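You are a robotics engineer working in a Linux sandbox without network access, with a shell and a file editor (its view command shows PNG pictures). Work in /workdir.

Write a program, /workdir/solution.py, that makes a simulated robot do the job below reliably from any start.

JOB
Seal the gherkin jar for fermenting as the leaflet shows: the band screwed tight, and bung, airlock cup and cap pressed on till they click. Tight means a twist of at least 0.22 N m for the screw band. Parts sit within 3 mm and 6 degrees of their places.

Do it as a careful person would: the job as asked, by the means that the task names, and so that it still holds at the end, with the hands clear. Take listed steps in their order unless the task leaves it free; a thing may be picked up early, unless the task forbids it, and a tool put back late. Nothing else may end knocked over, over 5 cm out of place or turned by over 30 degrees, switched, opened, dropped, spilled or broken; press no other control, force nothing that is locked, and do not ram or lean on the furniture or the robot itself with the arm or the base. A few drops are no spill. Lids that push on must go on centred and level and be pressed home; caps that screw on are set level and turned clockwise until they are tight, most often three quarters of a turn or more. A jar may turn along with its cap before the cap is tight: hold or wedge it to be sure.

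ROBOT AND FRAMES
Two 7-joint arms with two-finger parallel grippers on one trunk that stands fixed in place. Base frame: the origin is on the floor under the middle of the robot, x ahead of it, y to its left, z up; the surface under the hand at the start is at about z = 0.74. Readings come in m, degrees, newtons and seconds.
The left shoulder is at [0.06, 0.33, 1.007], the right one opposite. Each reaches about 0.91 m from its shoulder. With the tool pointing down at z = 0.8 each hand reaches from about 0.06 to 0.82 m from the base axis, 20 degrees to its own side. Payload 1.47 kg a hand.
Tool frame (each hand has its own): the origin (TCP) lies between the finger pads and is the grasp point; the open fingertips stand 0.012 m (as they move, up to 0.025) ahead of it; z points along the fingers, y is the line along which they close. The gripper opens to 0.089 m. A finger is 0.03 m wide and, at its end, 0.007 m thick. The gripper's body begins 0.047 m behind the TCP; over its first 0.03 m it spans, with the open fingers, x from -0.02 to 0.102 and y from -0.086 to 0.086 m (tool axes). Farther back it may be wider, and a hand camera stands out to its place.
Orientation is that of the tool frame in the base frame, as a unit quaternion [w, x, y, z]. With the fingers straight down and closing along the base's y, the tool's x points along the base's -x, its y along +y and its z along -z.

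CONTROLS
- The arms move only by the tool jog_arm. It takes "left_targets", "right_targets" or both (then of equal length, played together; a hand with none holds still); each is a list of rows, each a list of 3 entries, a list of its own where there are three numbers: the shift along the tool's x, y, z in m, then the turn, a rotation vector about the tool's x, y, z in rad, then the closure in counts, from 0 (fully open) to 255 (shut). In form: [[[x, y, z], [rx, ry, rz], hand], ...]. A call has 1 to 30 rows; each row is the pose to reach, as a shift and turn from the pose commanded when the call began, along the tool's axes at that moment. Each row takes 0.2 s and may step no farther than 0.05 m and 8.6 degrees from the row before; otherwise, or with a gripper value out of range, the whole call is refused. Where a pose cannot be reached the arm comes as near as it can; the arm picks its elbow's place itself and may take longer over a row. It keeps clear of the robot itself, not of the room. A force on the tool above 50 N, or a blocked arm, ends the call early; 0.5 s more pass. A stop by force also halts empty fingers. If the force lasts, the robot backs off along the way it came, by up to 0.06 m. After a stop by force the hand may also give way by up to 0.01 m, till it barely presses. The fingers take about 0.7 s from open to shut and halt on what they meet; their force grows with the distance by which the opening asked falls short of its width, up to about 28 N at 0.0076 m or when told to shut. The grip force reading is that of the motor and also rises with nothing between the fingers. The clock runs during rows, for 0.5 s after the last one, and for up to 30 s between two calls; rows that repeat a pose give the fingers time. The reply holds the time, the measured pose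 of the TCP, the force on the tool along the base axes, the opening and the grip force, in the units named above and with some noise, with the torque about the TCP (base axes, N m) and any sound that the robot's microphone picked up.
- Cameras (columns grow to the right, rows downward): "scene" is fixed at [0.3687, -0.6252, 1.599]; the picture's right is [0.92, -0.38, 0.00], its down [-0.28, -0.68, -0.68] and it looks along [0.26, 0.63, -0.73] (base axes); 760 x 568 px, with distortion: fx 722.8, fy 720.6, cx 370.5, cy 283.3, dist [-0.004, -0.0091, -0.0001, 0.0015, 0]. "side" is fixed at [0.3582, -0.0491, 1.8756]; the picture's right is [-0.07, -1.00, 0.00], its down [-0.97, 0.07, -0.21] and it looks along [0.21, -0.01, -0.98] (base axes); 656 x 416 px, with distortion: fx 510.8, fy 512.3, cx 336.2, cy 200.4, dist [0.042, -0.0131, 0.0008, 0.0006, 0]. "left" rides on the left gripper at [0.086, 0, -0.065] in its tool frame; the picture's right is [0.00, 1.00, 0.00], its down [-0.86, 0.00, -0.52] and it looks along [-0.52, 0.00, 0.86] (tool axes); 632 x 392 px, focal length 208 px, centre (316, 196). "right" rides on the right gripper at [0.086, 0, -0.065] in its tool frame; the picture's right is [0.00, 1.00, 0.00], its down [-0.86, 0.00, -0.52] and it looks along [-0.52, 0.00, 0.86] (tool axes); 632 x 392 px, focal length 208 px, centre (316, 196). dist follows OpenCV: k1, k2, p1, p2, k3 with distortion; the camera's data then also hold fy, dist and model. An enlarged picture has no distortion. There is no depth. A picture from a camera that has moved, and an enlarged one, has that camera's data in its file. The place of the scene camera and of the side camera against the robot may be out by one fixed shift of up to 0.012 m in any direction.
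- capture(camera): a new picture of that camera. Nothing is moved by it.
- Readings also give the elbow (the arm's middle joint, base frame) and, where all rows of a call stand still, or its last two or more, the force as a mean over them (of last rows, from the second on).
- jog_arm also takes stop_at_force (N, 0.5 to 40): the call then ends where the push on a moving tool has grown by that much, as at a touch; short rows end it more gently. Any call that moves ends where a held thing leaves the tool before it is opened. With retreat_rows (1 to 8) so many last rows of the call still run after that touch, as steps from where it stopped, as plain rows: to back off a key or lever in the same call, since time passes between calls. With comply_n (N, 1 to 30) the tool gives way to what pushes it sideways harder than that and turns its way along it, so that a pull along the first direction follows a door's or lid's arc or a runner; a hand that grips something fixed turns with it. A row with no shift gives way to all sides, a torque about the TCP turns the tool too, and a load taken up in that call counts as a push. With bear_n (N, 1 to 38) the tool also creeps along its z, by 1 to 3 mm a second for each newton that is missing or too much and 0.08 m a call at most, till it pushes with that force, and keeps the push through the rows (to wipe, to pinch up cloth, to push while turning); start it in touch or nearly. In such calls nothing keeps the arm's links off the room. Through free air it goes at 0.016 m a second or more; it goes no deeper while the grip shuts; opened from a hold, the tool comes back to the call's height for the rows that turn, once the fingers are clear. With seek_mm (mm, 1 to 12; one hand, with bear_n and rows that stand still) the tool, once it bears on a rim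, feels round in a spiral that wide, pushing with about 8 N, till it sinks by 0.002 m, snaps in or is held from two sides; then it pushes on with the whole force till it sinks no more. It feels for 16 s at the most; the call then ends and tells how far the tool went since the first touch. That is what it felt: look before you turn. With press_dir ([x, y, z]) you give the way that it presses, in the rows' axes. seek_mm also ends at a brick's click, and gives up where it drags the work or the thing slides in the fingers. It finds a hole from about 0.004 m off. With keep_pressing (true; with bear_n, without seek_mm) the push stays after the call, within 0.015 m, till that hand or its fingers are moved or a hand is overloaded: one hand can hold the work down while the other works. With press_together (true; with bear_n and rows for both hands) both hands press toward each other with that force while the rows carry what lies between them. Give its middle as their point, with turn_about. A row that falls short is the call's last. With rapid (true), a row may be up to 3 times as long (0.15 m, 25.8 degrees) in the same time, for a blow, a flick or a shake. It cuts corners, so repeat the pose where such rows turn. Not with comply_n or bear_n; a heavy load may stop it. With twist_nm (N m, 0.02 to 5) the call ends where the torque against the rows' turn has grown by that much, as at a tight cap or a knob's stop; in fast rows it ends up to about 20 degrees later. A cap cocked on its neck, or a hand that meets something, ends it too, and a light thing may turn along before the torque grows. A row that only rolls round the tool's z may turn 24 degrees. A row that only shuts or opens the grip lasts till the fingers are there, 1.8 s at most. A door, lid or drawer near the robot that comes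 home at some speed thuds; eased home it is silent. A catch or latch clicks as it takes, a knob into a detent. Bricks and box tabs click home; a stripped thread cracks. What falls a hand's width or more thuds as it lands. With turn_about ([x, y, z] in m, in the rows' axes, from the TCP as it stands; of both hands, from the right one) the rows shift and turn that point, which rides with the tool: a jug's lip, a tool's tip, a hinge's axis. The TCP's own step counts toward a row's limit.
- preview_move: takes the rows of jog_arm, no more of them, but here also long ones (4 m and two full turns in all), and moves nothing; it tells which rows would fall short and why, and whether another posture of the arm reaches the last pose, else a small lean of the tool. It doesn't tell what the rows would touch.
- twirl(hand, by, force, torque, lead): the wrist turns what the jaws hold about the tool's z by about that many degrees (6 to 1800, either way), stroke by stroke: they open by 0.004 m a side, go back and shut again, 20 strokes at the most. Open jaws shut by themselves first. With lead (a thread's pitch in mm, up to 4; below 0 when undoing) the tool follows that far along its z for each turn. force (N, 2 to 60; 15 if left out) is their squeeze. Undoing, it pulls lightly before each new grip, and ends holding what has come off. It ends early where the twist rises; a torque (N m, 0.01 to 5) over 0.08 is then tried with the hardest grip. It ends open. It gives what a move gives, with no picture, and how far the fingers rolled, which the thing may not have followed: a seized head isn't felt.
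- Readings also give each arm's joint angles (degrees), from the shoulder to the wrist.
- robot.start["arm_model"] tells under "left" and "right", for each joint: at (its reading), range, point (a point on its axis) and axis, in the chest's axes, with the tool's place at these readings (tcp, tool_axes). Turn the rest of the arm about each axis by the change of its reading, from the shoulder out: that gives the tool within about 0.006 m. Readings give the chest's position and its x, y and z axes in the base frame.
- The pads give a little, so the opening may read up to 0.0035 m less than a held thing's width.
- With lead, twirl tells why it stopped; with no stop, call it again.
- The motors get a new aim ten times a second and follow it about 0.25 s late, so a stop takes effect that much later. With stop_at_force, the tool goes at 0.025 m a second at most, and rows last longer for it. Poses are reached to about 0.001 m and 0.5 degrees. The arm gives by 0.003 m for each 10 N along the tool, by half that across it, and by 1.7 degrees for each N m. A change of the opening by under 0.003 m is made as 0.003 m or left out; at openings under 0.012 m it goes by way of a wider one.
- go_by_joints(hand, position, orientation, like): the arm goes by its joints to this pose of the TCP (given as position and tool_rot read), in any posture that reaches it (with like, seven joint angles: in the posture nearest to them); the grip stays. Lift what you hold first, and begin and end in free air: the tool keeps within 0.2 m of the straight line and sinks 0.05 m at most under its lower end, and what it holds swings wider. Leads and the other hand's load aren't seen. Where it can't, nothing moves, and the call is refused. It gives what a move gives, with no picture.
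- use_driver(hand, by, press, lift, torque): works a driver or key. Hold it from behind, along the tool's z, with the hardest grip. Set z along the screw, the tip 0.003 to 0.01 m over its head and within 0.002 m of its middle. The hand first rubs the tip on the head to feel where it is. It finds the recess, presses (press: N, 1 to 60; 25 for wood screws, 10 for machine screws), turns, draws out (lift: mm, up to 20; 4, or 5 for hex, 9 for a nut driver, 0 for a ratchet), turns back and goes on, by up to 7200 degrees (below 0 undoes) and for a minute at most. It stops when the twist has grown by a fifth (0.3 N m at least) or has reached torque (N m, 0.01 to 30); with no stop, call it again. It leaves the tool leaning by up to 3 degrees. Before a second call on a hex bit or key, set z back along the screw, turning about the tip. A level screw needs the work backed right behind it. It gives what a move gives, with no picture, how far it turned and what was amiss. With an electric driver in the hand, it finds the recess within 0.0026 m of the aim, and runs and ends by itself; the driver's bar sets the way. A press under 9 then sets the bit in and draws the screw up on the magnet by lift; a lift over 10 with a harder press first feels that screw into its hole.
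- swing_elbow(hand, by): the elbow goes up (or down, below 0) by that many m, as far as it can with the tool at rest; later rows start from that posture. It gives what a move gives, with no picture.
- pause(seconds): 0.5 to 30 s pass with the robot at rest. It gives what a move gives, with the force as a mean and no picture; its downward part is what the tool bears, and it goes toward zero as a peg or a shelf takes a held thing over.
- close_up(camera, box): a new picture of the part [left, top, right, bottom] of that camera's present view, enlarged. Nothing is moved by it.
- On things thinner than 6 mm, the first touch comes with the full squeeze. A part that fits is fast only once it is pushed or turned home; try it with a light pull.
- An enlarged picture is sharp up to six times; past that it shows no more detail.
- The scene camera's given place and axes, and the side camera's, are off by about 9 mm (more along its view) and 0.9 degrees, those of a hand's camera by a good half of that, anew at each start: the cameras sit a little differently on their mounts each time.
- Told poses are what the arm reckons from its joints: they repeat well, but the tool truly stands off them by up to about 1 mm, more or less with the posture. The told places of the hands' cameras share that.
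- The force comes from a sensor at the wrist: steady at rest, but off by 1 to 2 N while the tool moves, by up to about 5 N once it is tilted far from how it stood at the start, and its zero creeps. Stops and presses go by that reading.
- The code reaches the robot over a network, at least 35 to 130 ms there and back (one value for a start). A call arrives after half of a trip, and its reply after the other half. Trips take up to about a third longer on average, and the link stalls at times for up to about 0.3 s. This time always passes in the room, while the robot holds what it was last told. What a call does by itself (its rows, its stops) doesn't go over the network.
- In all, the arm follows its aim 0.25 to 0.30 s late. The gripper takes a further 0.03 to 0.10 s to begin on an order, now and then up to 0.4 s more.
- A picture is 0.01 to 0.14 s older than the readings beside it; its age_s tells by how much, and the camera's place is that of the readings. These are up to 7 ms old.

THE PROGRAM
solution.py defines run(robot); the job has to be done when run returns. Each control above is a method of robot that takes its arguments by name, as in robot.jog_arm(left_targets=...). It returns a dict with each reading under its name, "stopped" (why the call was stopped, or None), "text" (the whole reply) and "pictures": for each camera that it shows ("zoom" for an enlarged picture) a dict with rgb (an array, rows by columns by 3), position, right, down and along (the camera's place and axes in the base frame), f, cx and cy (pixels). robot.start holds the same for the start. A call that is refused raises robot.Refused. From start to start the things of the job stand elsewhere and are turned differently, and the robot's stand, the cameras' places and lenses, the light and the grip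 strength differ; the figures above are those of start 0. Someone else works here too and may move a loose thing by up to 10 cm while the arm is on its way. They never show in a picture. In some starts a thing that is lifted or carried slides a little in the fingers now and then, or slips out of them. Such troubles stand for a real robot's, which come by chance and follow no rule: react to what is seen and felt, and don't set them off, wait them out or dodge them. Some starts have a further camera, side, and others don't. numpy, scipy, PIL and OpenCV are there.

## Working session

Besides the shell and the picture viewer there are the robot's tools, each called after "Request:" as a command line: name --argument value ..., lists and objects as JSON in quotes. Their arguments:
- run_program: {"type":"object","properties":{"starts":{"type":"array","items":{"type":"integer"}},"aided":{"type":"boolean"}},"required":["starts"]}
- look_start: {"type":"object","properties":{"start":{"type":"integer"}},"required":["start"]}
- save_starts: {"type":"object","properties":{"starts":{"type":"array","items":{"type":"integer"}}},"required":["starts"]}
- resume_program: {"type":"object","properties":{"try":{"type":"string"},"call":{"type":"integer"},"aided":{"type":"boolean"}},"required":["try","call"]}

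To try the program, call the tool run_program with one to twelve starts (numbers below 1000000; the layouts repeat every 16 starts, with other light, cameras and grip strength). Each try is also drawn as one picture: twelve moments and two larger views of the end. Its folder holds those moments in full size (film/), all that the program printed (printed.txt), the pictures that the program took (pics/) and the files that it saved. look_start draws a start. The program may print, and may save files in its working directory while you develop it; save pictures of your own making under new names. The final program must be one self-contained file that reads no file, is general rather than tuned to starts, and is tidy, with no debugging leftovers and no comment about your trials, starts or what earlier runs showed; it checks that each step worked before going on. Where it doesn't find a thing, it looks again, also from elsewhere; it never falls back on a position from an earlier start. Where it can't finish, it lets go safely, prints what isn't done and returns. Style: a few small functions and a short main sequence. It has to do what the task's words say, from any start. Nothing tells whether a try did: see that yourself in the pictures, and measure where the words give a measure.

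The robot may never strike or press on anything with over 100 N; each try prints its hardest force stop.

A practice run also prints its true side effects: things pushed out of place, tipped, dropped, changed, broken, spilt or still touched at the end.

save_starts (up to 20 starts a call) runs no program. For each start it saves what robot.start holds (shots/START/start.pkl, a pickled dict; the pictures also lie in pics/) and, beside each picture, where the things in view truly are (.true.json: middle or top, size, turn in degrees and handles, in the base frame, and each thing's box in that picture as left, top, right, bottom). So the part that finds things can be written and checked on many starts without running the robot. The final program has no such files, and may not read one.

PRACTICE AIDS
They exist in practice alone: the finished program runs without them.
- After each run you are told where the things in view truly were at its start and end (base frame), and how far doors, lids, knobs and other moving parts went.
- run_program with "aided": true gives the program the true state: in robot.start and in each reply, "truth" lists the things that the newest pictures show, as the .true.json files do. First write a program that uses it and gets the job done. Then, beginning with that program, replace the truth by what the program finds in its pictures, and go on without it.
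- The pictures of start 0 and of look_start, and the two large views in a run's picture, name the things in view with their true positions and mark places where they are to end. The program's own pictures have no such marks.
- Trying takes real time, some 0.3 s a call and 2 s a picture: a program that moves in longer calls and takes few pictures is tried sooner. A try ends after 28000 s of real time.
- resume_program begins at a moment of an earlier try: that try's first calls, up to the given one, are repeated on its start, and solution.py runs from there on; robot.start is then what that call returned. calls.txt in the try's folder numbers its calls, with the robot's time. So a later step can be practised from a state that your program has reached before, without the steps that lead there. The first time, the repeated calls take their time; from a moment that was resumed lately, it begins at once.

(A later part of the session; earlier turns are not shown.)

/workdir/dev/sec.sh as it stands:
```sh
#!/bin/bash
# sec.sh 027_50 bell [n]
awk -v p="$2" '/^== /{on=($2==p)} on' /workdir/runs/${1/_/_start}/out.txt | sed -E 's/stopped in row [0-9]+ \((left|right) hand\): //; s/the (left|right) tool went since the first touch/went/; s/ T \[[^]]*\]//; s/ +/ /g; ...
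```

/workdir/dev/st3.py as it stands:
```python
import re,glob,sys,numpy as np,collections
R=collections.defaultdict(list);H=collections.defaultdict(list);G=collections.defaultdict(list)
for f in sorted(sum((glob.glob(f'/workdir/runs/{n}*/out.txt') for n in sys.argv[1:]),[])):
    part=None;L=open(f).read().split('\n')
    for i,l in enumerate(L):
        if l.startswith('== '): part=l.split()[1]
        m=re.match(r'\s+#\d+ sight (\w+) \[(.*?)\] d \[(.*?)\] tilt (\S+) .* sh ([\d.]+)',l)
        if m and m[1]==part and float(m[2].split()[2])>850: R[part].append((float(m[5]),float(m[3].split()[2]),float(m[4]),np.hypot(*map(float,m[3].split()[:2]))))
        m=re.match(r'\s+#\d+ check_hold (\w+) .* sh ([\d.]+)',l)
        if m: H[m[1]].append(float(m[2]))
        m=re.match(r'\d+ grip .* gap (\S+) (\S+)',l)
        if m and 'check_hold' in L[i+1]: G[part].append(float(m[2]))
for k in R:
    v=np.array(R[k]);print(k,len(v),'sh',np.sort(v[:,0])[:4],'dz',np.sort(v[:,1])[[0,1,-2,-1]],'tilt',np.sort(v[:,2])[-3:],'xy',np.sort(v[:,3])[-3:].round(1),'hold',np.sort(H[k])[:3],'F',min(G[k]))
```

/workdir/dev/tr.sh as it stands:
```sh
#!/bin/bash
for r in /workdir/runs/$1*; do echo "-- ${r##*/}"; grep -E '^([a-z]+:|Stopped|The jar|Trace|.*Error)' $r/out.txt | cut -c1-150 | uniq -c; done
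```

Request:
run_program --starts '[112,114,115,116,118,119,120,121,122,123,124,125]' --aided true

```text
start 112: the program ran to its end; ended at 1103 s after 820 calls; force stops 0; side effects: none; picture: runs/040_start112/film.png
truly, at the start (base frame, m): gherkin jar middle [0.656, 0.032, 0.829], turned 86.0 degrees; pickle weight middle [0.6, 0.207, 0.765], turned -15.0 degrees; rubber jar seal middle [0.527, 0.163, 0.759], turned -168.0 degrees; holed jar lid middle [0.712, 0.223, 0.764], turned 60.0 degrees; airlock bell middle [0.718, -0.155, 0.777], turned 64.0 degrees; screw band middle [0.69, 0.408, 0.763], turned -91.0 degrees; rubber bung middle [0.556, -0.062, 0.764], turned 5.0 degrees; airlock cup middle [0.745, 0.097, 0.771], turned 161.0 degrees; airlock cap middle [0.507, 0.087, 0.756], turned -168.0 degrees; pickling board middle [0.649, 0.115, 0.755], turned -90.0 degrees
truly, at the end (base frame, m): gherkin jar middle [0.594, 0.055, 0.829], turned 86.0 degrees; holed jar lid middle [0.595, 0.056, 0.911], turned 47.0 degrees; airlock bell middle [0.594, 0.058, 0.969], turned 84.0 degrees; screw band middle [0.594, 0.055, 0.903], turned 40.0 degrees; rubber bung middle [0.595, 0.056, 0.921], turned -97.0 degrees; airlock cup middle [0.595, 0.056, 0.956], turned -159.0 degrees; airlock cap middle [0.595, 0.056, 0.993], turned 151.0 degrees

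start 114: the program ran to its end; ended at 1041 s after 735 calls; force stops 0; side effects: none; picture: runs/040_start114/film.png
truly, at the start (base frame, m): gherkin jar middle [0.69, 0.148, 0.829], turned 118.0 degrees; pickle weight middle [0.493, 0.069, 0.765], turned 33.0 degrees; rubber jar seal middle [0.477, 0.338, 0.754], turned -91.0 degrees; holed jar lid middle [0.602, 0.275, 0.764], turned 28.0 degrees; airlock bell middle [0.693, -0.209, 0.777], turned 53.0 degrees; screw band middle [0.708, 0.311, 0.763], turned 158.0 degrees; rubber bung middle [0.541, -0.182, 0.764], turned 153.0 degrees; airlock cup middle [0.697, -0.095, 0.771], turned 36.0 degrees; airlock cap middle [0.469, -0.072, 0.758], turned -168.0 degrees
truly, at the end (base frame, m): gherkin jar middle [0.593, 0.04, 0.829], turned 108.0 degrees; pickle weight middle [0.594, 0.041, 0.889], turned 162.0 degrees; rubber jar seal middle [0.593, 0.04, 0.902], turned -120.0 degrees; holed jar lid middle [0.594, 0.04, 0.911], turned 10.0 degrees; airlock bell middle [0.594, 0.041, 0.969], turned 76.0 degrees; screw band middle [0.593, 0.04, 0.903], turned -59.0 degrees; rubber bung middle [0.594, 0.04, 0.921], turned 165.0 degrees; airlock cup middle [0.594, 0.04, 0.956], turned 174.0 degrees; airlock cap middle [0.593, 0.04, 0.993], turned 161.0 degrees

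start 115: the program ran to its end; ended at 1065 s after 745 calls; force stops 0; side effects: none; picture: runs/040_start115/film.png
truly, at the start (base frame, m): gherkin jar middle [0.766, 0.051, 0.824], turned -5.0 degrees; pickle weight middle [0.447, 0.006, 0.751], turned 169.0 degrees; rubber jar seal middle [0.446, 0.219, 0.745], turned 177.0 degrees; holed jar lid middle [0.591, 0.056, 0.764], turned 130.0 degrees; airlock bell middle [0.617, -0.329, 0.763], turned -37.0 degrees; screw band middle [0.676, 0.271, 0.763], turned -128.0 degrees; rubber bung middle [0.509, -0.005, 0.764], turned 161.0 degrees; airlock cup middle [0.622, -0.209, 0.771], turned 158.0 degrees; airlock cap middle [0.561, -0.217, 0.761], turned 163.0 degrees; pickling board middle [0.61, 0.0, 0.755], turned -90.0 degrees
truly, at the end (base frame, m): gherkin jar middle [0.592, -0.065, 0.829], turned -21.0 degrees; pickle weight middle [0.592, -0.065, 0.889], turned 160.0 degrees; rubber jar seal middle [0.592, -0.065, 0.902], turned 147.0 degrees; holed jar lid middle [0.593, -0.065, 0.911], turned 99.0 degrees; airlock bell middle [0.593, -0.064, 0.969], turned -9.0 degrees; screw band middle [0.592, -0.065, 0.903], turned 18.0 degrees; rubber bung middle [0.593, -0.065, 0.921], turned 85.0 degrees; airlock cup middle [0.593, -0.065, 0.956], turned 144.0 degrees; airlock cap middle [0.593, -0.065, 0.993], turned 176.0 degrees

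start 116: the program ran to its end; ended at 1249 s after 865 calls; force stops 1, the hardest at 75 N; side effects: none; picture: runs/040_start116/film.png
truly, at the start (base frame, m): gherkin jar middle [0.639, 0.049, 0.829], turned -91.0 degrees; pickle weight middle [0.453, -0.099, 0.751], turned -167.0 degrees; rubber jar seal middle [0.475, 0.235, 0.752], turned -116.0 degrees; holed jar lid middle [0.739, 0.199, 0.764], turned 28.0 degrees; airlock bell middle [0.728, -0.213, 0.777], turned -139.0 degrees; screw band middle [0.732, 0.303, 0.763], turned 38.0 degrees; rubber bung middle [0.492, 0.091, 0.764], turned 132.0 degrees; airlock cup middle [0.732, 0.026, 0.771], turned -42.0 degrees; airlock cap middle [0.57, -0.11, 0.761], turned -114.0 degrees
truly, at the end (base frame, m): gherkin jar middle [0.565, 0.023, 0.829], turned -89.0 degrees; holed jar lid middle [0.566, 0.022, 0.911], turned -13.0 degrees; airlock bell middle [0.565, 0.021, 0.969], turned -164.0 degrees; screw band middle [0.565, 0.023, 0.903], turned -180.0 degrees; rubber bung middle [0.566, 0.022, 0.921], turned 2.0 degrees; airlock cup middle [0.566, 0.022, 0.956], turned 175.0 degrees; airlock cap middle [0.566, 0.022, 0.993], turned -34.0 degrees

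start 118: the program ran to its end; ended at 888 s after 660 calls; force stops 0; side effects: none; picture: runs/040_start118/film.png
truly, at the start (base frame, m): gherkin jar middle [0.67, 0.037, 0.829], turned -107.0 degrees; pickle weight middle [0.496, 0.229, 0.751], turned -68.0 degrees; rubber jar seal middle [0.604, 0.303, 0.759], turned -147.0 degrees; holed jar lid middle [0.751, 0.137, 0.764], turned 90.0 degrees; airlock bell middle [0.75, -0.159, 0.777], turned 76.0 degrees; screw band middle [0.769, 0.378, 0.763], turned 13.0 degrees; rubber bung middle [0.502, -0.079, 0.75], turned -147.0 degrees; airlock cup middle [0.766, -0.024, 0.771], turned 106.0 degrees; airlock cap middle [0.501, 0.11, 0.747], turned -170.0 degrees
truly, at the end (base frame, m): gherkin jar middle [0.592, 0.041, 0.829], turned -107.0 degrees; pickle weight middle [0.593, 0.041, 0.889], turned -88.0 degrees; rubber jar seal middle [0.592, 0.041, 0.902], turned -178.0 degrees; holed jar lid middle [0.592, 0.04, 0.911], turned 79.0 degrees; airlock bell middle [0.593, 0.041, 0.969], turned 98.0 degrees; screw band middle [0.592, 0.041, 0.903], turned 154.0 degrees; rubber bung middle [0.592, 0.04, 0.921], turned -158.0 degrees; airlock cup middle [0.592, 0.04, 0.956], turned 169.0 degrees; airlock cap middle [0.592, 0.041, 0.993], turned 150.0 degrees

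start 119: the program ran to its end; ended at 1023 s after 701 calls; force stops 0; side effects: none; picture: runs/040_start119/film.png
truly, at the start (base frame, m): gherkin jar middle [0.645, 0.056, 0.829], turned -90.0 degrees; pickle weight middle [0.576, -0.161, 0.765], turned -5.0 degrees; rubber jar seal middle [0.572, 0.164, 0.759], turned 3.0 degrees; holed jar lid middle [0.764, -0.002, 0.764], turned -145.0 degrees; airlock bell middle [0.724, -0.241, 0.777], turned -61.0 degrees; screw band middle [0.692, 0.375, 0.757], turned -2.0 degrees; rubber bung middle [0.517, 0.038, 0.75], turned 169.0 degrees; airlock cup middle [0.764, -0.177, 0.771], turned -143.0 degrees; airlock cap middle [0.62, -0.252, 0.757], turned -14.0 degrees
truly, at the end (base frame, m): gherkin jar middle [0.612, 0.07, 0.829], turned -90.0 degrees; pickle weight middle [0.612, 0.07, 0.889], turned 23.0 degrees; rubber jar seal middle [0.612, 0.07, 0.902], turned -4.0 degrees; holed jar lid middle [0.613, 0.069, 0.911], turned -147.0 degrees; airlock bell middle [0.61, 0.07, 0.969], turned -36.0 degrees; screw band middle [0.612, 0.07, 0.903], turned 142.0 degrees; rubber bung middle [0.613, 0.069, 0.921], turned 132.0 degrees; airlock cup middle [0.613, 0.069, 0.956], turned 159.0 degrees; airlock cap middle [0.613, 0.069, 0.993], turned 94.0 degrees

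start 120: the program ran to its end; ended at 1004 s after 718 calls; force stops 0; side effects: none; picture: runs/040_start120/film.png
truly, at the start (base frame, m): gherkin jar middle [0.759, 0.273, 0.829], turned -142.0 degrees; pickle weight middle [0.52, 0.396, 0.76], turned -126.0 degrees; rubber jar seal middle [0.522, 0.024, 0.755], turned -170.0 degrees; holed jar lid middle [0.773, 0.151, 0.764], turned -67.0 degrees; airlock bell middle [0.698, -0.169, 0.777], turned 22.0 degrees; screw band middle [0.71, 0.409, 0.76], turned 164.0 degrees; rubber bung middle [0.63, 0.0, 0.764], turned -122.0 degrees; airlock cup middle [0.774, 0.077, 0.771], turned 40.0 degrees; airlock cap middle [0.533, -0.145, 0.761], turned 124.0 degrees
truly, at the end (base frame, m): gherkin jar middle [0.589, 0.129, 0.829], turned -163.0 degrees; pickle weight middle [0.589, 0.129, 0.889], turned -169.0 degrees; rubber jar seal middle [0.589, 0.129, 0.902], turned -31.0 degrees; holed jar lid middle [0.589, 0.129, 0.911], turned -77.0 degrees; airlock bell middle [0.59, 0.129, 0.969], turned 57.0 degrees; screw band middle [0.589, 0.129, 0.903], turned -106.0 degrees; rubber bung middle [0.589, 0.129, 0.921], turned -161.0 degrees; airlock cup middle [0.589, 0.129, 0.956], turned -139.0 degrees; airlock cap middle [0.589, 0.129, 0.993], turned 146.0 degrees

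start 121: the program ran to its end; ended at 1189 s after 853 calls; force stops 1, the hardest at 50 N; side effects: none; picture: runs/040_start121/film.png
truly, at the start (base frame, m): gherkin jar middle [0.682, -0.017, 0.829], turned 167.0 degrees; pickle weight middle [0.513, 0.271, 0.759], turned -65.0 degrees; rubber jar seal middle [0.492, 0.171, 0.745], turned -108.0 degrees; holed jar lid middle [0.801, -0.032, 0.757], turned -117.0 degrees; airlock bell middle [0.736, -0.304, 0.777], turned -107.0 degrees; screw band middle [0.794, 0.212, 0.76], turned 16.0 degrees; rubber bung middle [0.534, -0.372, 0.75], turned -29.0 degrees; airlock cup middle [0.669, 0.154, 0.771], turned -38.0 degrees; airlock cap middle [0.499, -0.254, 0.747], turned -28.0 degrees
truly, at the end (base frame, m): gherkin jar middle [0.615, 0.006, 0.829], turned 166.0 degrees; pickle weight middle [0.616, 0.006, 0.889], turned -80.0 degrees; rubber jar seal middle [0.615, 0.006, 0.902], turned -121.0 degrees; holed jar lid middle [0.616, 0.006, 0.911], turned -72.0 degrees; airlock bell middle [0.614, 0.006, 0.969], turned -73.0 degrees; screw band middle [0.615, 0.006, 0.903], turned 172.0 degrees; rubber bung middle [0.616, 0.006, 0.921], turned -7.0 degrees; airlock cup middle [0.615, 0.006, 0.956], turned 168.0 degrees; airlock cap middle [0.615, 0.006, 0.993], turned -8.0 degrees

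start 122: the program ran to its end; ended at 1130 s after 799 calls; force stops 1, the hardest at 50 N; side effects: none; picture: runs/040_start122/film.png
truly, at the start (base frame, m): gherkin jar middle [0.689, -0.211, 0.829], turned -178.0 degrees; pickle weight middle [0.668, 0.129, 0.765], turned -122.0 degrees; rubber jar seal middle [0.564, 0.038, 0.754], turned -20.0 degrees; holed jar lid middle [0.754, 0.171, 0.764], turned 125.0 degrees; airlock bell middle [0.78, -0.317, 0.777], turned 47.0 degrees; screw band middle [0.791, 0.277, 0.759], turned -57.0 degrees; rubber bung middle [0.598, -0.116, 0.764], turned 178.0 degrees; airlock cup middle [0.859, 0.081, 0.759], turned 101.0 degrees; airlock cap middle [0.594, -0.25, 0.761], turned 151.0 degrees
truly, at the end (base frame, m): gherkin jar middle [0.632, -0.039, 0.829], turned -158.0 degrees; pickle weight middle [0.632, -0.039, 0.889], turned -142.0 degrees; rubber jar seal middle [0.632, -0.039, 0.902], turned 67.0 degrees; holed jar lid middle [0.632, -0.039, 0.911], turned 105.0 degrees; airlock bell middle [0.63, -0.037, 0.969], turned 72.0 degrees; screw band middle [0.632, -0.039, 0.903], turned 37.0 degrees; rubber bung middle [0.632, -0.039, 0.921], turned -104.0 degrees; airlock cup middle [0.632, -0.039, 0.956], turned 43.0 degrees; airlock cap middle [0.632, -0.039, 0.993], turned 172.0 degrees

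start 123: the program ran to its end; ended at 1061 s after 756 calls; force stops 0; side effects: none; picture: runs/040_start123/film.png
truly, at the start (base frame, m): gherkin jar middle [0.643, 0.025, 0.829], turned -92.0 degrees; pickle weight middle [0.557, -0.132, 0.765], turned -177.0 degrees; rubber jar seal middle [0.585, 0.28, 0.759], turned 73.0 degrees; holed jar lid middle [0.701, 0.12, 0.764], turned 168.0 degrees; airlock bell middle [0.756, -0.319, 0.751], turned 176.0 degrees; screw band middle [0.761, 0.327, 0.762], turned -162.0 degrees; rubber bung middle [0.554, -0.003, 0.764], turned -123.0 degrees; airlock cup middle [0.74, 0.024, 0.771], turned 152.0 degrees; airlock cap middle [0.613, -0.21, 0.761], turned 178.0 degrees; pickling board middle [0.658, 0.025, 0.755], turned -92.0 degrees
truly, at the end (base frame, m): gherkin jar middle [0.589, 0.104, 0.829], turned -81.0 degrees; pickle weight middle [0.588, 0.104, 0.889], turned -156.0 degrees; rubber jar seal middle [0.589, 0.104, 0.902], turned 51.0 degrees; holed jar lid middle [0.589, 0.104, 0.911], turned 171.0 degrees; airlock bell middle [0.59, 0.104, 0.969], turned -42.0 degrees; screw band middle [0.589, 0.104, 0.903], turned -74.0 degrees; rubber bung middle [0.589, 0.104, 0.921], turned -35.0 degrees; airlock cup middle [0.588, 0.104, 0.956], turned 171.0 degrees; airlock cap middle [0.588, 0.104, 0.993], turned -21.0 degrees

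start 124: the program ran to its end; ended at 1068 s after 750 calls; force stops 0; side effects: none; picture: runs/040_start124/film.png
truly, at the start (base frame, m): gherkin jar middle [0.693, -0.132, 0.829], turned -173.0 degrees; pickle weight middle [0.532, -0.258, 0.751], turned -40.0 degrees; rubber jar seal middle [0.579, -0.151, 0.759], turned 76.0 degrees; holed jar lid middle [0.691, 0.111, 0.764], turned -129.0 degrees; airlock bell middle [0.772, -0.446, 0.751], turned -2.0 degrees; screw band middle [0.807, 0.149, 0.763], turned 58.0 degrees; rubber bung middle [0.548, 0.0, 0.75], turned -91.0 degrees; airlock cup middle [0.738, -0.281, 0.771], turned 86.0 degrees; airlock cap middle [0.638, -0.308, 0.761], turned 86.0 degrees
truly, at the end (base frame, m): gherkin jar middle [0.641, -0.074, 0.829], turned -174.0 degrees; pickle weight middle [0.639, -0.074, 0.889], turned -29.0 degrees; rubber jar seal middle [0.642, -0.074, 0.902], turned 71.0 degrees; holed jar lid middle [0.642, -0.074, 0.911], turned -137.0 degrees; airlock bell middle [0.642, -0.074, 0.969], turned 105.0 degrees; screw band middle [0.641, -0.074, 0.903], turned -149.0 degrees; rubber bung middle [0.642, -0.074, 0.921], turned -89.0 degrees; airlock cup middle [0.642, -0.074, 0.956], turned 170.0 degrees; airlock cap middle [0.642, -0.074, 0.993], turned 96.0 degrees

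start 125: the program ran to its end; ended at 928 s after 665 calls; force stops 1, the hardest at 50 N; side effects: none; picture: runs/040_start125/film.png
truly, at the start (base frame, m): gherkin jar middle [0.625, 0.053, 0.829], turned 93.0 degrees; pickle weight middle [0.441, 0.197, 0.751], turned -146.0 degrees; rubber jar seal middle [0.524, 0.051, 0.759], turned -147.0 degrees; holed jar lid middle [0.619, -0.061, 0.764], turned -149.0 degrees; airlock bell middle [0.686, -0.207, 0.777], turned -30.0 degrees; screw band middle [0.675, 0.305, 0.763], turned -68.0 degrees; rubber bung middle [0.448, -0.129, 0.75], turned 64.0 degrees; airlock cup middle [0.734, 0.016, 0.771], turned 153.0 degrees; airlock cap middle [0.546, -0.199, 0.761], turned -54.0 degrees; pickling board middle [0.61, 0.05, 0.755], turned -90.0 degrees
truly, at the end (base frame, m): gherkin jar middle [0.597, 0.117, 0.829], turned 102.0 degrees; pickle weight middle [0.598, 0.117, 0.889], turned -157.0 degrees; rubber jar seal middle [0.597, 0.117, 0.902], turned 171.0 degrees; holed jar lid middle [0.597, 0.117, 0.911], turned -139.0 degrees; airlock bell middle [0.597, 0.116, 0.969], turned -3.0 degrees; screw band middle [0.597, 0.117, 0.903], turned 86.0 degrees; rubber bung middle [0.597, 0.117, 0.921], turned 95.0 degrees; airlock cup middle [0.597, 0.117, 0.956], turned -102.0 degrees; airlock cap middle [0.597, 0.117, 0.993], turned -23.0 degrees
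```

```bash
cd /workdir; dev/tr.sh 040; python dev/st3.py 040; grep -n -i "force\b.*stop\|stopped" runs/040_start116/calls.txt | grep -v "touch" | head -40
```

```text
-- 040_start112
      1 band: the left arm was stopped in row 8 (left hand): the held thing left the tool; the commanded pose is now the measured one
      1 bung: the bung isn't in the fingers
      1 The jar is sealed.
-- 040_start114
      1 seal: the seal isn't in the fingers
      1 The jar is sealed.
-- 040_start115
      1 weight: the jar isn't where it should be
      1 bung: the bung isn't seated
      1 The jar is sealed.
-- 040_start116
      1 lid: the lid isn't in the fingers
      1 cup: the left arm was stopped in row 4 (left hand): the held thing left the tool; the commanded pose is now the measured one
      1 cup: the right arm was stopped in row 7 (right hand): the held thing left the tool; the commanded pose is now the measured one
      1 The jar is sealed.
-- 040_start118
      1 The jar is sealed.
-- 040_start119
      1 The jar is sealed.
-- 040_start120
      1 bung: the bung isn't seated
      1 The jar is sealed.
-- 040_start121
      1 band: the band isn't where it should be
      1 bung: the bung isn't in the fingers
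      1 The jar is sealed.
-- 040_start122
      1 seal: the right arm was stopped in row 4 (right hand): the held thing left the tool; the commanded pose is now the measured one
      1 The jar is sealed.
-- 040_start123
      1 The jar is sealed.
-- 040_start124
      1 weight: the right hand lost what it held
      1 The jar is sealed.
-- 040_start125
      1 The jar is sealed.
weight 12 sh [0.91 0.92 0.92 0.94] dz [-0.7 -0.4  1.   1.3] tilt [0.5 0.6 0.8] xy [1.5 1.6 2.6] hold [0.9  0.92 0.93] F 18.3
seal 12 sh [0.9  0.92 0.92 0.93] dz [-0.6 -0.3  0.9  0.9] tilt [0.7 0.8 1.2] xy [1.6 1.8 2.1] hold [0.95 0.96 0.97] F 9.7
lid 24 sh [0.91 0.91 0.91 0.93] dz [-2.8 -2.6  0.5  0.7] tilt [0.9 1.  1.2] xy [0.9 1.1 1.2] hold [0.88 0.89 0.9 ] F 20.3
band 24 sh [0.86 0.87 0.88 0.88] dz [-0.6 -0.3  1.8  1.9] tilt [0.5 0.8 0.8] xy [1.5 1.7 2. ] hold [0.9  0.9  0.91] F 21.8
bung 27 sh [0.85 0.86 0.88 0.89] dz [-1.8 -0.7  4.6  4.7] tilt [2.4 3.1 3.2] xy [0.8 0.9 1.4] hold [0.54 0.56 0.57] F 5.8
cup 24 sh [0.66 0.72 0.73 0.74] dz [-4.8 -4.1  0.8  0.9] tilt [0.5 0.6 0.7] xy [1.9 3.8 4.1] hold [0.57 0.61 0.61] F 22.1
bell 12 sh [0.82 0.85 0.89 0.89] dz [-0.9  0.   1.2  1.2] tilt [0.5 0.5 0.6] xy [2.1 2.7 3.1] hold [0.91 0.93 0.93] F 20.8
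cap 24 sh [0.9  0.96 0.97 0.97] dz [-3.7 -3.   1.1  1.4] tilt [0.9 0.9 1. ] xy [1.  1.3 1.6] hold [0.87 0.9  0.97] F 22.3
```

```bash
cd /workdir; dev/sec.sh 040_115 bung 1 | cut -c1-260 | tail -45; grep -n "bung" runs/040_start115/out.txt | cut -c1-200 | tail -60
```

```text
== bung state 5 t 706.8
4:  #20 inspect bung [509.   -4.2 764.3] d [-0. -0.  0.] tilt 0.7 da 0.1 sh 0.83 0.3s
77:== bung state 5 t 706.8
78:PLAN bung ((0, 30), 0.0) right pitch 0 w 23 hold [ 0.  -0.  38.6] to [ 0.59 -0.06  0.91] lean/twist [(1, 70), (0, 4)] 0.5s
80:  #90 sight bung [508.6  -4.9 763.6] d [-0.4 -0.7 -0.7] tilt 0.7 da 0.0 sh 0.96 0.2s
82:  #92 check_hold bung [-0.1 -0.  28.5] d [-0.1  0.  -0.1] tilt 180.0 da 0.0 sh 0.64 0.1s
83:  #93 check_hold bung [-0.1 -0.  28.5] d [0. 0. 0.] tilt 180.0 da 0.0 sh 0.57 0.1s
85:  #94 sight bung [593.6 -64.7 930.1] d [0.8 0.1 4.6] tilt 0.7 da 0.7 sh 0.90 0.4s
86:   TRUE [('bung', [0.592, -0.065, 0.929], 85.0, 0), ('jar', [0.592, -0.065, 0.829], -21.0, 0)]
87:bung: the bung isn't seated
89:  #98 sightings bung [591.9 -64.4 929.5] d [-1.7  0.3 -0.7] tilt 0.6 da 1.2 sh 0.88 0.4s
90:== bung state 6 t 782.4
91:  #100 sight bung [592.5 -64.5 929.5] d [0.4 0.1 4. ] tilt 0.2 da 0.2 sh 0.94 0.4s
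95:  #102 sight bung [592.4 -64.7 919.2] d [ 0.4 -0.1 -1.8] tilt 0.1 da 0.1 sh 0.92 0.3s
96:   TRUE [('bung', [0.593, -0.065, 0.921], 85.0, 0), ('jar', [0.592, -0.065, 0.829], -21.0, 0)]
99:  #104 sight bung [592.8 -64.1 921.5] d [0.3 0.6 0.5] tilt 0.0 da 0.0 sh 0.83 0.2s
```

```bash
cd /workdir; cat dev/sec.sh; cat dev/dbg.py; grep -n "above\|ended by force\|50 N\|overload" runs/040_start116/out.txt | head; head -5 runs/040_start116/calls.txt
```

```text
#!/bin/bash
# sec.sh 027_50 bell [n]
awk -v p="$2" '/^== /{on=($2==p)} on' /workdir/runs/${1/_/_start}/out.txt | sed -E 's/stopped in row [0-9]+ \((left|right) hand\): //; s/the (left|right) tool went since the first touch/went/; s/ T \[[^]]*\]//; s/ +/ /g; s/ [0-9.]+s$//' | cut -c1-170 | head -${3:-30}

# ---- development only
import pickle,time,traceback
np.set_printoptions(precision=4,suppress=True,linewidth=170)
_out=open('out.txt','w');_print=print
def print(*a): _print(*a,file=_out,flush=True)
LOG=[];TAG=['']
NAMES={'gherkin jar':'jar','pickle weight':'weight','rubber jar seal':'seal','holed jar lid':'lid','screw band':'band','rubber bung':'bung','airlock cup':'cup','airlock bell':'bell','airlock cap':'cap'}
_pic=Arm.picture;_read=Arm.read
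def _picture(s,box=None):
    v=_pic(s,box);v.n=len(LOG);LOG.append(dict(tag=TAG[0],side=s.side,pic=dict(rgb=v.rgb.astype(np.uint8),f=v.f,cx=v.centre[0]+.5,cy=v.centre[1]+.5),hand=v.hand,mount=s.mount,gap=v.gap,load=v.load));return v
def _rd(s,r): _read(s,r);s.reply=r
Arm.picture=_picture;Arm.read=_rd
def say(s,tag=''):
    print(f"{s.reply['t']:.0f}",tag,s.side[0],(origin(s.pose)*1e3).round(1),'F',np.round(s.reply[s.side+'_wrist_force'],1),'T',s.torque.round(3),'gap',s.gap,s.reply[s.side+'_gripper_force'],[l.split('; the commanded')[0].replace('the force on the tool changed by as much as was asked','touch') for l in s.text.split('\n') if not l.startswith(('left_','right_','chest','t:')) and 'joints allow' not in l])
def truth(robot):
    T={}
    for c in ('side','scene'):
        try: t=robot.capture(camera=c).get('truth') or []
        except robot.Refused: continue
        T.update({NAMES[x['name']]:x for x in t if x['name'] in NAMES})
    return T
def tsay(robot,*names):
    T=truth(robot);print('   TRUE',[(n,T[n]['centre'],T[n]['yaw'],T[n]['tilt']) for n in names if n in T])
_fp=fit_part
def fit_part(names,views,poses,shifts,**k):
    name=names[0]
    import inspect as I
    t=time.process_time();f=_fp(names,views,poses,shifts,**k);who=I.stack()[1].function;who=I.stack()[2].function if who=='fit_near' else {'inspect':'rough'}.get(who,who)
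    FITS.append(dict(name=names,who=who,views=[v.n for v in views],own=bool(np.allclose(views[0].hand,np.eye(4))),poses=poses,shifts=shifts,k=k,pose=f.pose,share=f.share))
    for v in views*(who!='right_way_round'): LOG[v.n]['tag']=f'{who[:7]} {name} {f.share:.2f}';LOG[v.n]['fit']=(names,v.hand@inverse(v.hand)@f.pose if not FITS[-1]['own'] else LOG[v.n]['hand']@f.pose)
    if who in('rough','right_way_round'): return f
    p0=poses[len(poses)//2];print(f'  #{views[0].n}',who,name,(middle(name,f.pose)*1e3).round(1),'d',((middle(name,f.pose)-middle(name,p0))*1e3).round(1),f'tilt {angle(axis(f.pose),Z)/DEG:.1f} da {angle(axis(f.pose),axis(p0))/DEG:.1f} sh {f.share:.2f} {time.process_time()-t:.1f}s');return f
FITS=[]
_pm=plan_move;_pp=plan_passing
def pd(p): return p and f"{p.arm.side} pitch {180-angle(axis(p.hold),Z)/DEG:.0f} w {p.width*1e3:.0f} hold {(origin(p.hold)*1e3).round(1)} to {origin(p.put@p.hold).round(2)} lean/twist {[(round(norm(l)/DEG),round(w/DEG)) for l,w,_ in map(p.arm.lean_and_twist,(p.take,p.put))]}"
def plan_move(scene,name,goals,*a,**k):
    t=time.process_time();p=_pm(scene,name,goals,*a,**k);print('PLAN',name,a,pd(p),f'{time.process_time()-t:.1f}s');return p
def plan_passing(scene,name):
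    t=time.process_time();p=_pp(scene,name);print('PASS',name,p and '\n     '.join(map(pd,p)),f'{time.process_time()-t:.1f}s');return p
def state(S): return dict(board=S.board,leaflet=S.leaflet,poses=dict(S.poses),stack=list(S.stack),mounts=[a.mount for a in S.arms],t=max(a.reply['t'] for a in S.arms))
STATES=[]
def restore(robot,run,i=-1):
    S=Scene(robot);d=pickle.load(open(f'/workdir/runs/{run}/fits.pkl','rb'))[1][i];S.board,S.leaflet,S.poses,S.stack=d['board'],d['leaflet'],d['poses'],d['stack']
    for a,m in zip(S.arms,d['mounts']): a.mount=m
    return S
_grip=Arm.grip
def _g(s,gap):
    _grip(s,gap)
    if s.gap>gap+.002 and gap!=.05: say(s,'grip')
Arm.grip=_g
def cnt(gap): return int(round((89.8-gap)/.355))
_run=run
def run(robot):
    try: _run(robot)
    except Exception: print(traceback.format_exc()[-700:]);_print(traceback.format_exc()[-150:])
    finally: pickle.dump(LOG,open('log.pkl','wb'));pickle.dump((FITS,STATES),open('fits.pkl','wb'))
_jog=Arm.jog
def _j(s,poses,**o):
    _jog(s,poses,**o)
    if s.stopped or 'heard' in s.text or o.get('bear_n',0)>1:
        import inspect as I
        say(s,I.stack()[1].function+'<'+I.stack()[2].function+f' left {(s.pose[2,3]-poses[-1][2,3])*1e3:.1f}')
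Arm.jog=_j
_ti=tighten
def tighten(arm):
    g=arm.grip;arm.grip=lambda gap:(gap and say(arm,'tight'),_grip(arm,gap));r=_ti(arm);del arm.grip;return r
_fo=fit_on
def fit_on(S,n):
    STATES.append(state(S));print('==',n,'state',len(STATES)-1,'t',STATES[-1]['t'])
    try: _fo(S,n)
    finally:
        if S.arms[0].robot.start.get('truth') is not None: tsay(S.arms[0].robot,n,'jar')
_rw=right_way_round
def right_way_round(n,V,f):
    g=_rw(n,V,f)
    if g is not f: print('  flipped',n,round(f.score),round(g.score),f'{g.share:.2f}')
    return g

_rd2=Arm.read
def _rd3(s,r):
    _rd2(s,r);j=np.array(r[s.side+'_joint angles']);e=r[s.side+'_elbow'];odd=(abs(j[4])>100,abs(j[0])>140 or abs(j[2])>150,e[2]<1.03)
    if odd!=getattr(s,'odd',(False,)*3): print(f"  POSTURE {r['t']:.0f}",s.side[0],j.round().astype(int),e[2],origin(s.pose).round(2))
    s.odd=odd
    if 'leant' in s.text: print('LEANT',r['t'],re.findall('.*leant.*',s.text))
Arm.read=_rd3
1 1.1 s pause
2 2.2 s pause
3 5.5 s go_by_joints
4 8.8 s go_by_joints
5 10.6 s jog_arm
```

```bash
cd /workdir; grep -n "N" runs/040_start116/out.txt | grep -v "PLAN" | cut -c1-400 | head; grep -n " N" runs/040_start12[15]/out.txt | cut -c1-400; dev/sec.sh 040_116 bung 40; dev/sec.sh 040_116 cup 80
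```

```text
34:326 press<press_home left -4.4 l [567.3  22.3 931.4] F [-1.1  1.1  1.7] T [0.06 0.04 0.03] gap 0.0361 0.3 ['stops so far: 1, the hardest at 75 N', 'stopped in row 5 (left hand): the force on the tool passed its limit at 75 N (the readings are from after the stop)']
51:464 grip l [692.6 232.7 789.3] F [ 0.  -0.1  0.1] T [0.01 0.01 0.02] gap 0.0232 27.1 ['stops so far: 1, the hardest at 75 N']
54:477 touch<lower_in left 6.7 l [564.7  23.7 940.5] F [-0.6  0.2 -0.4] T [0.02 0.   0.02] gap 0.0232 27.1 ['stops so far: 1, the hardest at 75 N', 'stopped in row 12 (left hand): touch']
55:480 press<lower_in left -4.0 l [564.7  23.2 936.5] F [-2.7  1.4 10.1] T [0.07 0.07 0.05] gap 0.0232 27.0 ['stops so far: 1, the hardest at 75 N']
57:499 touch<press_home left 4.6 l [564.2  23.1 945.9] F [-0.5  0.2  0.7] T [ 0.01 -0.03  0.03] gap 0.0125 0.0 ['stops so far: 1, the hardest at 75 N', 'stopped in row 12 (left hand): touch']
58:502 press<press_home left -0.1 l [564.1  23.  945.8] F [-5.4  4.1 22.8] T [ 0.14  0.21 -0.01] gap 0.0129 0.6 ['stops so far: 1, the hardest at 75 N']
65:548 grip l [731.5 302.  776.1] F [-0.5 -0.1  0.4] T [ 0.01 -0.06  0.01] gap 0.0593 27.9 ['stops so far: 1, the hardest at 75 N']
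68:562 touch<lower_in left 15.2 l [565.5  23.1 933.4] F [-0.6 -0.1  0.5] T [ 0.02 -0.03  0.02] gap 0.0585 26.7 ['stops so far: 1, the hardest at 75 N', 'stopped in row 19 (left hand): touch']
69:565 press<lower_in left -6.2 l [564.   23.5 927.2] F [-4.   2.9 11.2] T [0.03 0.21 0.  ] gap 0.0585 26.7 ['stops so far: 1, the hardest at 75 N']
72:606 grip r [560.8  24.1 879.7] F [1.2 0.  0.4] T [-0.02  0.06 -0.01] gap 0.0855 28.5 ['stops so far: 1, the hardest at 75 N']
runs/040_start121/out.txt:39:PLAN lid ((0, 30), 0.0) None 0.2s
runs/040_start121/out.txt:61:PLAN band ((0, 30), 0.0) None 0.6s
runs/040_start121/out.txt:97:PLAN bung ((0, 30), 0.0) None 0.1s
runs/040_start121/out.txt:124:924 press<press_home left -4.2 l [615.7   6.2 956.4] F [ 0.2 -0.1  1.3] T [ 0.01 -0.02  0.02] gap 0.0075 0.0 ['heard: snap', 'stops so far: 1, the hardest at 50 N', 'stopped in row 6 (left hand): the force on the tool passed its limit at 50 N (the readings are from after the stop)']
runs/040_start121/out.txt:132:969 grip l [646.1 135.5 789. ] F [-0.2 -0.4  0.5] T [0.05 0.   0.04] gap 0.0335 22.6 ['stops so far: 1, the hardest at 50 N']
runs/040_start121/out.txt:136:984 touch<lower_in left 16.7 l [597.6  -0.4 999.3] F [ 0.6 -0.5  0.3] T [-0.02 -0.08  0.02] gap 0.0335 22.5 ['stops so far: 1, the hardest at 50 N', 'stopped in row 12 (left hand): touch']
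runs/040_start121/out.txt:137:986 press<lower_in left -10.3 l [597.   0. 989.] F [ 3.  -1.9  2.1] T [-0.11 -0.25 -0.02] gap 0.0335 22.3 ['stops so far: 1, the hardest at 50 N']
runs/040_start121/out.txt:140:1008 touch<press_home left 5.8 l [ 615.1    5.9 1023.2] F [0.1 0.1 0.9] T [-0.01 -0.01  0.03] gap 0.0187 0.1 ['stops so far: 1, the hardest at 50 N', 'stopped in row 12 (left hand): touch']
runs/040_start121/out.txt:141:1011 press<press_home left -1.8 l [ 612.8    5.6 1021.4] F [ 0.7 -4.2 38. ] T [-0.05  0.25 -0.03] gap 0.0168 3.6 ['heard: snap', 'stops so far: 1, the hardest at 50 N']
runs/040_start121/out.txt:142:1013 press<press_home left 0.7 l [ 615.2    6.9 1022.1] F [0.2 0.2 0.9] T [ 0.04 -0.04  0.03] gap 0.0185 0.5 ['stops so far: 1, the hardest at 50 N', 'stopped in row 6 (left hand): the held thing left the tool']
runs/040_start121/out.txt:149:1058 grip r [ 736.4 -304.2  808.2] F [ 0.3 -0.1  0.4] T [0.02 0.05 0.01] gap 0.0213 27.6 ['stops so far: 1, the hardest at 50 N']
runs/040_start121/out.txt:152:1073 touch<lower_in left 27.7 r [ 615.5    5.7 1024.5] F [0.3 0.  0.9] T [-0.02  0.09  0.01] gap 0.0213 27.9 ['stops so far: 1, the hardest at 50 N', 'stopped in row 19 (right hand): touch']
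runs/040_start121/out.txt:159:1126 grip r [ 495.6 -254.8  766.4] F [-0.1 -0.3  2.8] T [0.06 0.12 0.02] gap 0.04 27.6 ['stops so far: 1, the hardest at 50 N']
runs/040_start121/out.txt:162:1141 touch<lower_in left 5.0 r [ 612.9    4.5 1014.1] F [ 0.3 -0.3  0.5] T [0.03 0.07 0.01] gap 0.04 27.9 ['stops so far: 1, the hardest at 50 N', 'stopped in row 18 (right hand): touch']
runs/040_start121/out.txt:164:1167 touch<press_home left 6.6 l [ 616.     6.8 1026.9] F [-0.5  0.   0.7] T [ 0.   -0.08  0.02] gap 0.0145 0.0 ['stops so far: 1, the hardest at 50 N', 'stopped in row 12 (left hand): touch']
runs/040_start121/out.txt:165:1170 press<press_home left -2.0 l [ 614.     6.6 1024.9] F [ 0.9 -0.9 36.8] T [ 0.15  0.25 -0.02] gap 0.0107 2.0 ['heard: snap', 'stops so far: 1, the hardest at 50 N']
runs/040_start125/out.txt:83:664 press<press_home left -4.7 l [597.7 117.  956.5] F [-0.1 -1.5  1.1] T [ 0.27  0.07 -0.02] gap 0.0081 0.0 ['heard: snap', 'stops so far: 1, the hardest at 50 N', 'stopped in row 6 (left hand): the force on the tool passed its limit at 50 N (the readings are from after the stop)']
runs/040_start125/out.txt:90:712 grip l [706.3  15.3 784.5] F [-0.2 -1.2  0.6] T [0.1  0.05 0.1 ] gap 0.0333 22.1 ['stops so far: 1, the hardest at 50 N']
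runs/040_start125/out.txt:93:726 touch<lower_in left 17.3 l [591.4 100.4 998.1] F [ 0.3 -0.8  0.8] T [ 0.11 -0.01  0.01] gap 0.0333 22.3 ['stops so far: 1, the hardest at 50 N', 'stopped in row 11 (left hand): touch']
runs/040_start125/out.txt:94:728 press<lower_in left -12.6 l [590.6 101.9 985.5] F [3.2 0.  2.3] T [ 0.12 -0.15 -0.01] gap 0.0333 22.6 ['stops so far: 1, the hardest at 50 N']
runs/040_start125/out.txt:96:752 touch<press_home left 6.4 l [ 596.3  117.7 1023.8] F [-0.2 -1.3  1. ] T [ 0.18  0.   -0.03] gap 0.0187 0.6 ['stops so far: 1, the hardest at 50 N', 'stopped in row 11 (left hand): touch']
runs/040_start125/out.txt:97:755 press<press_home left -2.9 l [ 595.3  118.8 1020.9] F [-5.   1.1 39.4] T [ 0.4   0.49 -0.05] gap 0.0224 11.6 ['heard: snap', 'stops so far: 1, the hardest at 50 N']
runs/040_start125/out.txt:98:757 press<press_home left 1.7 l [ 596.3  118.6 1022.6] F [ 0.2 -0.5  0.9] T [ 0.09 -0.01 -0.02] gap 0.0187 0.0 ['stops so far: 1, the hardest at 50 N', 'stopped in row 6 (left hand): the held thing left the tool']
runs/040_start125/out.txt:105:804 grip r [ 684.8 -207.9  808.5] F [-0.2  1.3  0.7] T [-0.19  0.   -0.08] gap 0.0216 22.5 ['stops so far: 1, the hardest at 50 N']
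runs/040_start125/out.txt:108:820 touch<lower_in left 25.6 r [ 596.8  116.3 1023.8] F [-0.3  1.3  2.1] T [-0.22  0.01 -0.07] gap 0.0216 22.0 ['stops so far: 1, the hardest at 50 N', 'stopped in row 20 (right hand): touch']
runs/040_start125/out.txt:115:869 grip l [ 544.  -196.9  782.8] F [-0.1 -1.1  0.3] T [ 0.12 -0.01  0.  ] gap 0.0403 23.9 ['stops so far: 1, the hardest at 50 N']
runs/040_start125/out.txt:118:882 touch<lower_in left 13.0 l [ 594.7  117.6 1024. ] F [-0.3 -1.1  0.5] T [0.18 0.03 0.01] gap 0.0403 23.5 ['stops so far: 1, the hardest at 50 N', 'stopped in row 9 (left hand): touch']
runs/040_start125/out.txt:119:884 press<lower_in left -7.9 l [ 594.4  117.7 1016.1] F [-0.2 -1.2  9.3] T [ 0.15 -0.03  0.01] gap 0.0403 24.0 ['stops so far: 1, the hardest at 50 N']
runs/040_start125/out.txt:121:905 touch<press_home left 6.5 l [ 597.1  116.8 1026.8] F [ 0.1 -1.2  1.4] T [ 0.18  0.04 -0.02] gap 0.0143 0.1 ['stops so far: 1, the hardest at 50 N', 'stopped in row 11 (left hand): touch']
runs/040_start125/out.txt:122:908 press<press_home left -2.2 l [ 595.7  116.3 1024.6] F [-2.4  0.2 38.5] T [ 0.33  0.36 -0.03] gap 0.0112 2.0 ['heard: snap', 'stops so far: 1, the hardest at 50 N']
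== bung state 5 t 703.7
PLAN bung ((0, 30), 0.0) left pitch 0 w 23 hold [ 0. -0. 38.6] to [0.56 0.02 0.91] lean/twist [(0, 129), (0, 1)]
 #92 sight lid [564.9 23.3 911.3] d [0.1 0.1 0.3] tilt 0.0 da 0.0 sh 0.83
 #94 sight bung [492. 91.9 764.5] d [ 0.4 0.6 -0.4] tilt 0.4 da 0.0 sh 0.98
734 grip l [492. 91.9 793.3] F [-0.3 0. 0.2] gap 0.0186 7.0 ['stops so far: 1, the hardest at 75 N']
 #96 check_hold bung [ 0. -0. 28.7] d [0. 0. 0.] tilt 180.0 da 0.0 sh 0.66
 #97 check_hold bung [-0.1 -0. 28.6] d [-0.1 0. -0.1] tilt 180.0 da 0.0 sh 0.59
748 touch<lower_in left 11.9 l [564.8 23.2 958.5] F [ 0.3 -0.1 0.6] gap 0.0228 19.8 ['stops so far: 1, the hardest at 75 N', 'touch']
750 press<lower_in left -2.8 l [565.4 22.9 955.7] F [-0.2 0.3 10.1] gap 0.0228 19.8 ['stops so far: 1, the hardest at 75 N']
 #98 sight bung [565.4 22.9 926.9] d [ 0.1 -0.1 1.4] tilt 0.9 da 0.9 sh 0.98
770 touch<press_home left 10.2 l [565.1 22.8 961.4] F [-0.6 0.4 0.8] gap 0.008 0.1 ['stops so far: 1, the hardest at 75 N', 'touch']
772 press<press_home left -5.6 l [564.8 23.1 955.8] F [-1.7 1.3 19.2] gap 0.008 0.1 ['heard: snap', 'stops so far: 1, the hardest at 75 N']
777 press<press_home left -0.1 l [564.3 23.3 955.8] F [-8. 5.8 38.9] gap 0.008 0.1 ['stops so far: 1, the hardest at 75 N']
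 #100 sight bung [565.7 22.5 921.1] d [ 0.4 -0.4 0.1] tilt 0.1 da 0.1 sh 0.98
 TRUE [('bung', [0.566, 0.022, 0.921], 2.0, 0), ('jar', [0.565, 0.023, 0.829], -89.0, 0)]
== cup state 6 t 793.0
PLAN cup ((0, 100), 0.0) left pitch 100 w 34 hold [-63.2 -0. 7.1] to [0.57 0.02 0.92] lean/twist [(14, 20), (100, 53)]
 POSTURE 798 l [ 32 22 28 121 -112 98 140] 1.2601 [0.55 0.02 1.03]
 #102 sight bung [565.2 22.3 921.7] d [-0.5 -0.2 0.7] tilt 0.0 da 0.0 sh 0.92
 POSTURE 812 l [ 4 64 38 53 -32 59 29] 1.0971 [0.75 0.03 0.83]
 #104 sight cup [731.4 22.5 770.8] d [ 0.1 -3.7 -2.2] tilt 90.8 da 1.2 sh 0.64
826 grip l [751.6 23.2 788. ] F [-1. 0.4 -0.2] gap 0.0338 27.7 ['stops so far: 1, the hardest at 75 N']
828 move<take left -0.3 l [752.1 29.2 822.1] F [-1.1 0.6 -0.3] gap 0.0228 0.1 ['stops so far: 1, the hardest at 75 N', 'the held thing left the tool']
 TRUE [('cup', [0.756, 0.016, 0.769], -88.0, 109), ('jar', [0.565, 0.023, 0.829], -89.0, 0)]
cup: the left arm was the held thing left the tool; the commanded pose is now the measured one
 #106 sightings jar [562.4 24.7 830.1] d [-2.9 2.4 1.1] tilt 2.0 da 2.0 sh 0.77
 #108 sightings cup [730.7 19.7 768.1] d [-0.7 -2.8 -2.7] tilt 92.1 da 5.1 sh 0.18
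 #116 inspect cup [755.4 15.6 770.6] d [ 0.2 -0.1 -0.1] tilt 109.2 da 0.6 sh 0.64
== cup state 7 t 883.7
PLAN cup ((0, 100), 0.0) None
PLAN cup ((90, 20, 160),) right pitch 110 w 34 hold [34.1 0. 6.1] to [ 0.42 -0.32 0.76] lean/twist [(19, 134), (20, -140)]
 #118 sight cup [754.2 16.1 769.4] d [-1.2 0.4 -1.2] tilt 110.1 da 1.0 sh 0.82
915 grip r [747.9 11. 788.6] F [ 1.1 0.6 -0.5] gap 0.0331 27.1 ['stops so far: 1, the hardest at 75 N']
 #120 check_hold cup [-6.1 0.1 21.2] d [-1.7 0.1 1.1] tilt 70.3 da 0.3 sh 0.89
926 move<carry left 25.0 r [ 473.4 -267. 829.8] F [ 1. 0.6 -0.6] gap 0.0251 0.0 ['stops so far: 1, the hardest at 75 N', 'the held thing left the tool']
 TRUE [('cup', [0.499, -0.257, 0.76], -60.0, 68), ('jar', [0.565, 0.023, 0.829], -89.0, 0)]
cup: the right arm was the held thing left the tool; the commanded pose is now the measured one
 #121 sightings jar [561.5 24.4 831.7] d [-3.1 1.1 2.7] tilt 2.1 da 2.1 sh 0.74
 #123 sightings cup [750.4 9.1 770.5] d [-3.8 -6.9 1.1] tilt 115.8 da 5.7 sh 0.13
 #131 inspect cup [ 501.1 -256.4 759.4] d [-0.1 1.3 3.3] tilt 68.6 da 6.4 sh 0.63
== cup state 8 t 983.5
PLAN cup ((0, 100), 0.0) left pitch 40 w 34 hold [-43.7 -0. 66.2] to [0.56 0.02 0.92] lean/twist [(30, 138), (40, 1)]
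 #133 sight bung [565.8 22.5 921. ] d [ 1.9 -0.5 -0. ] tilt 0.0 da 0.0 sh 0.97
 #135 sight cup [ 498.6 -256.2 760.3] d [-2.6 0.1 0.9] tilt 68.1 da 0.7 sh 0.72
1023 grip l [ 497.7 -225. 783.1] F [-1.8 0.8 -0.3] gap 0.0346 22.9 ['stops so far: 1, the hardest at 75 N']
 #137 check_hold cup [-16.9 0.3 35.6] d [0.5 0.3 0.8] tilt 139.9 da 0.1 sh 0.61
 #138 check_hold cup [-18.9 0.3 34.1] d [-2. 0. -1.5] tilt 136.2 da 3.7 sh 0.61
1036 touch<lower_in left 19.3 l [ 557.3 27.3 1010. ] F [-1.8 1. -0.3] gap 0.0346 23.0 ['stops so far: 1, the hardest at 75 N', 'touch']
1039 press<lower_in left -0.2 l [ 557.1 27.1 1009.8] F [-3.5 2.4 10.6] gap 0.0338 23.7 ['stops so far: 1, the hardest at 75 N']
1048 press<lower_in left -14.5 l [554.2 29.4 995.4] F [-1.9 1.1 1.1] gap 0.0338 22.9 ['went: [-0.0029, 0.0021, -0.0144]', 'stops so far: 1, the hardest at 75 N', 'it sank
 #139 sight cup [566.3 22.6 957.4] d [ 4. -0.9 -3.6] tilt 0.3 da 0.3 sh 0.82
1068 touch<press_home left 5.9 l [ 562.6 23.2 1023.3] F [-0.4 0.7 0.5] gap 0.0179 0.1 ['stops so far: 1, the hardest at 75 N', 'touch']
1071 press<press_home left -1.6 l [ 561.3 23.1 1021.7] F [-4.4 3. 39.3] gap 0.0171 4.8 ['heard: snap', 'stops so far: 1, the hardest at 75 N']
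1073 press<press_home left 0.2 l [ 562.4 23.7 1021.9] F [-0.8 1.1 0.9] gap 0.0186 0.1 ['stops so far: 1, the hardest at 75 N', 'the held thing left the tool']
 #141 sight cup [566. 22.6 956. ] d [ 3.7 -0.8 -0. ] tilt 0.2 da 0.2 sh 0.82
 TRUE [('cup', [0.566, 0.022, 0.956], 175.0, 0), ('jar', [0.565, 0.023, 0.829], -89.0, 0)]
```

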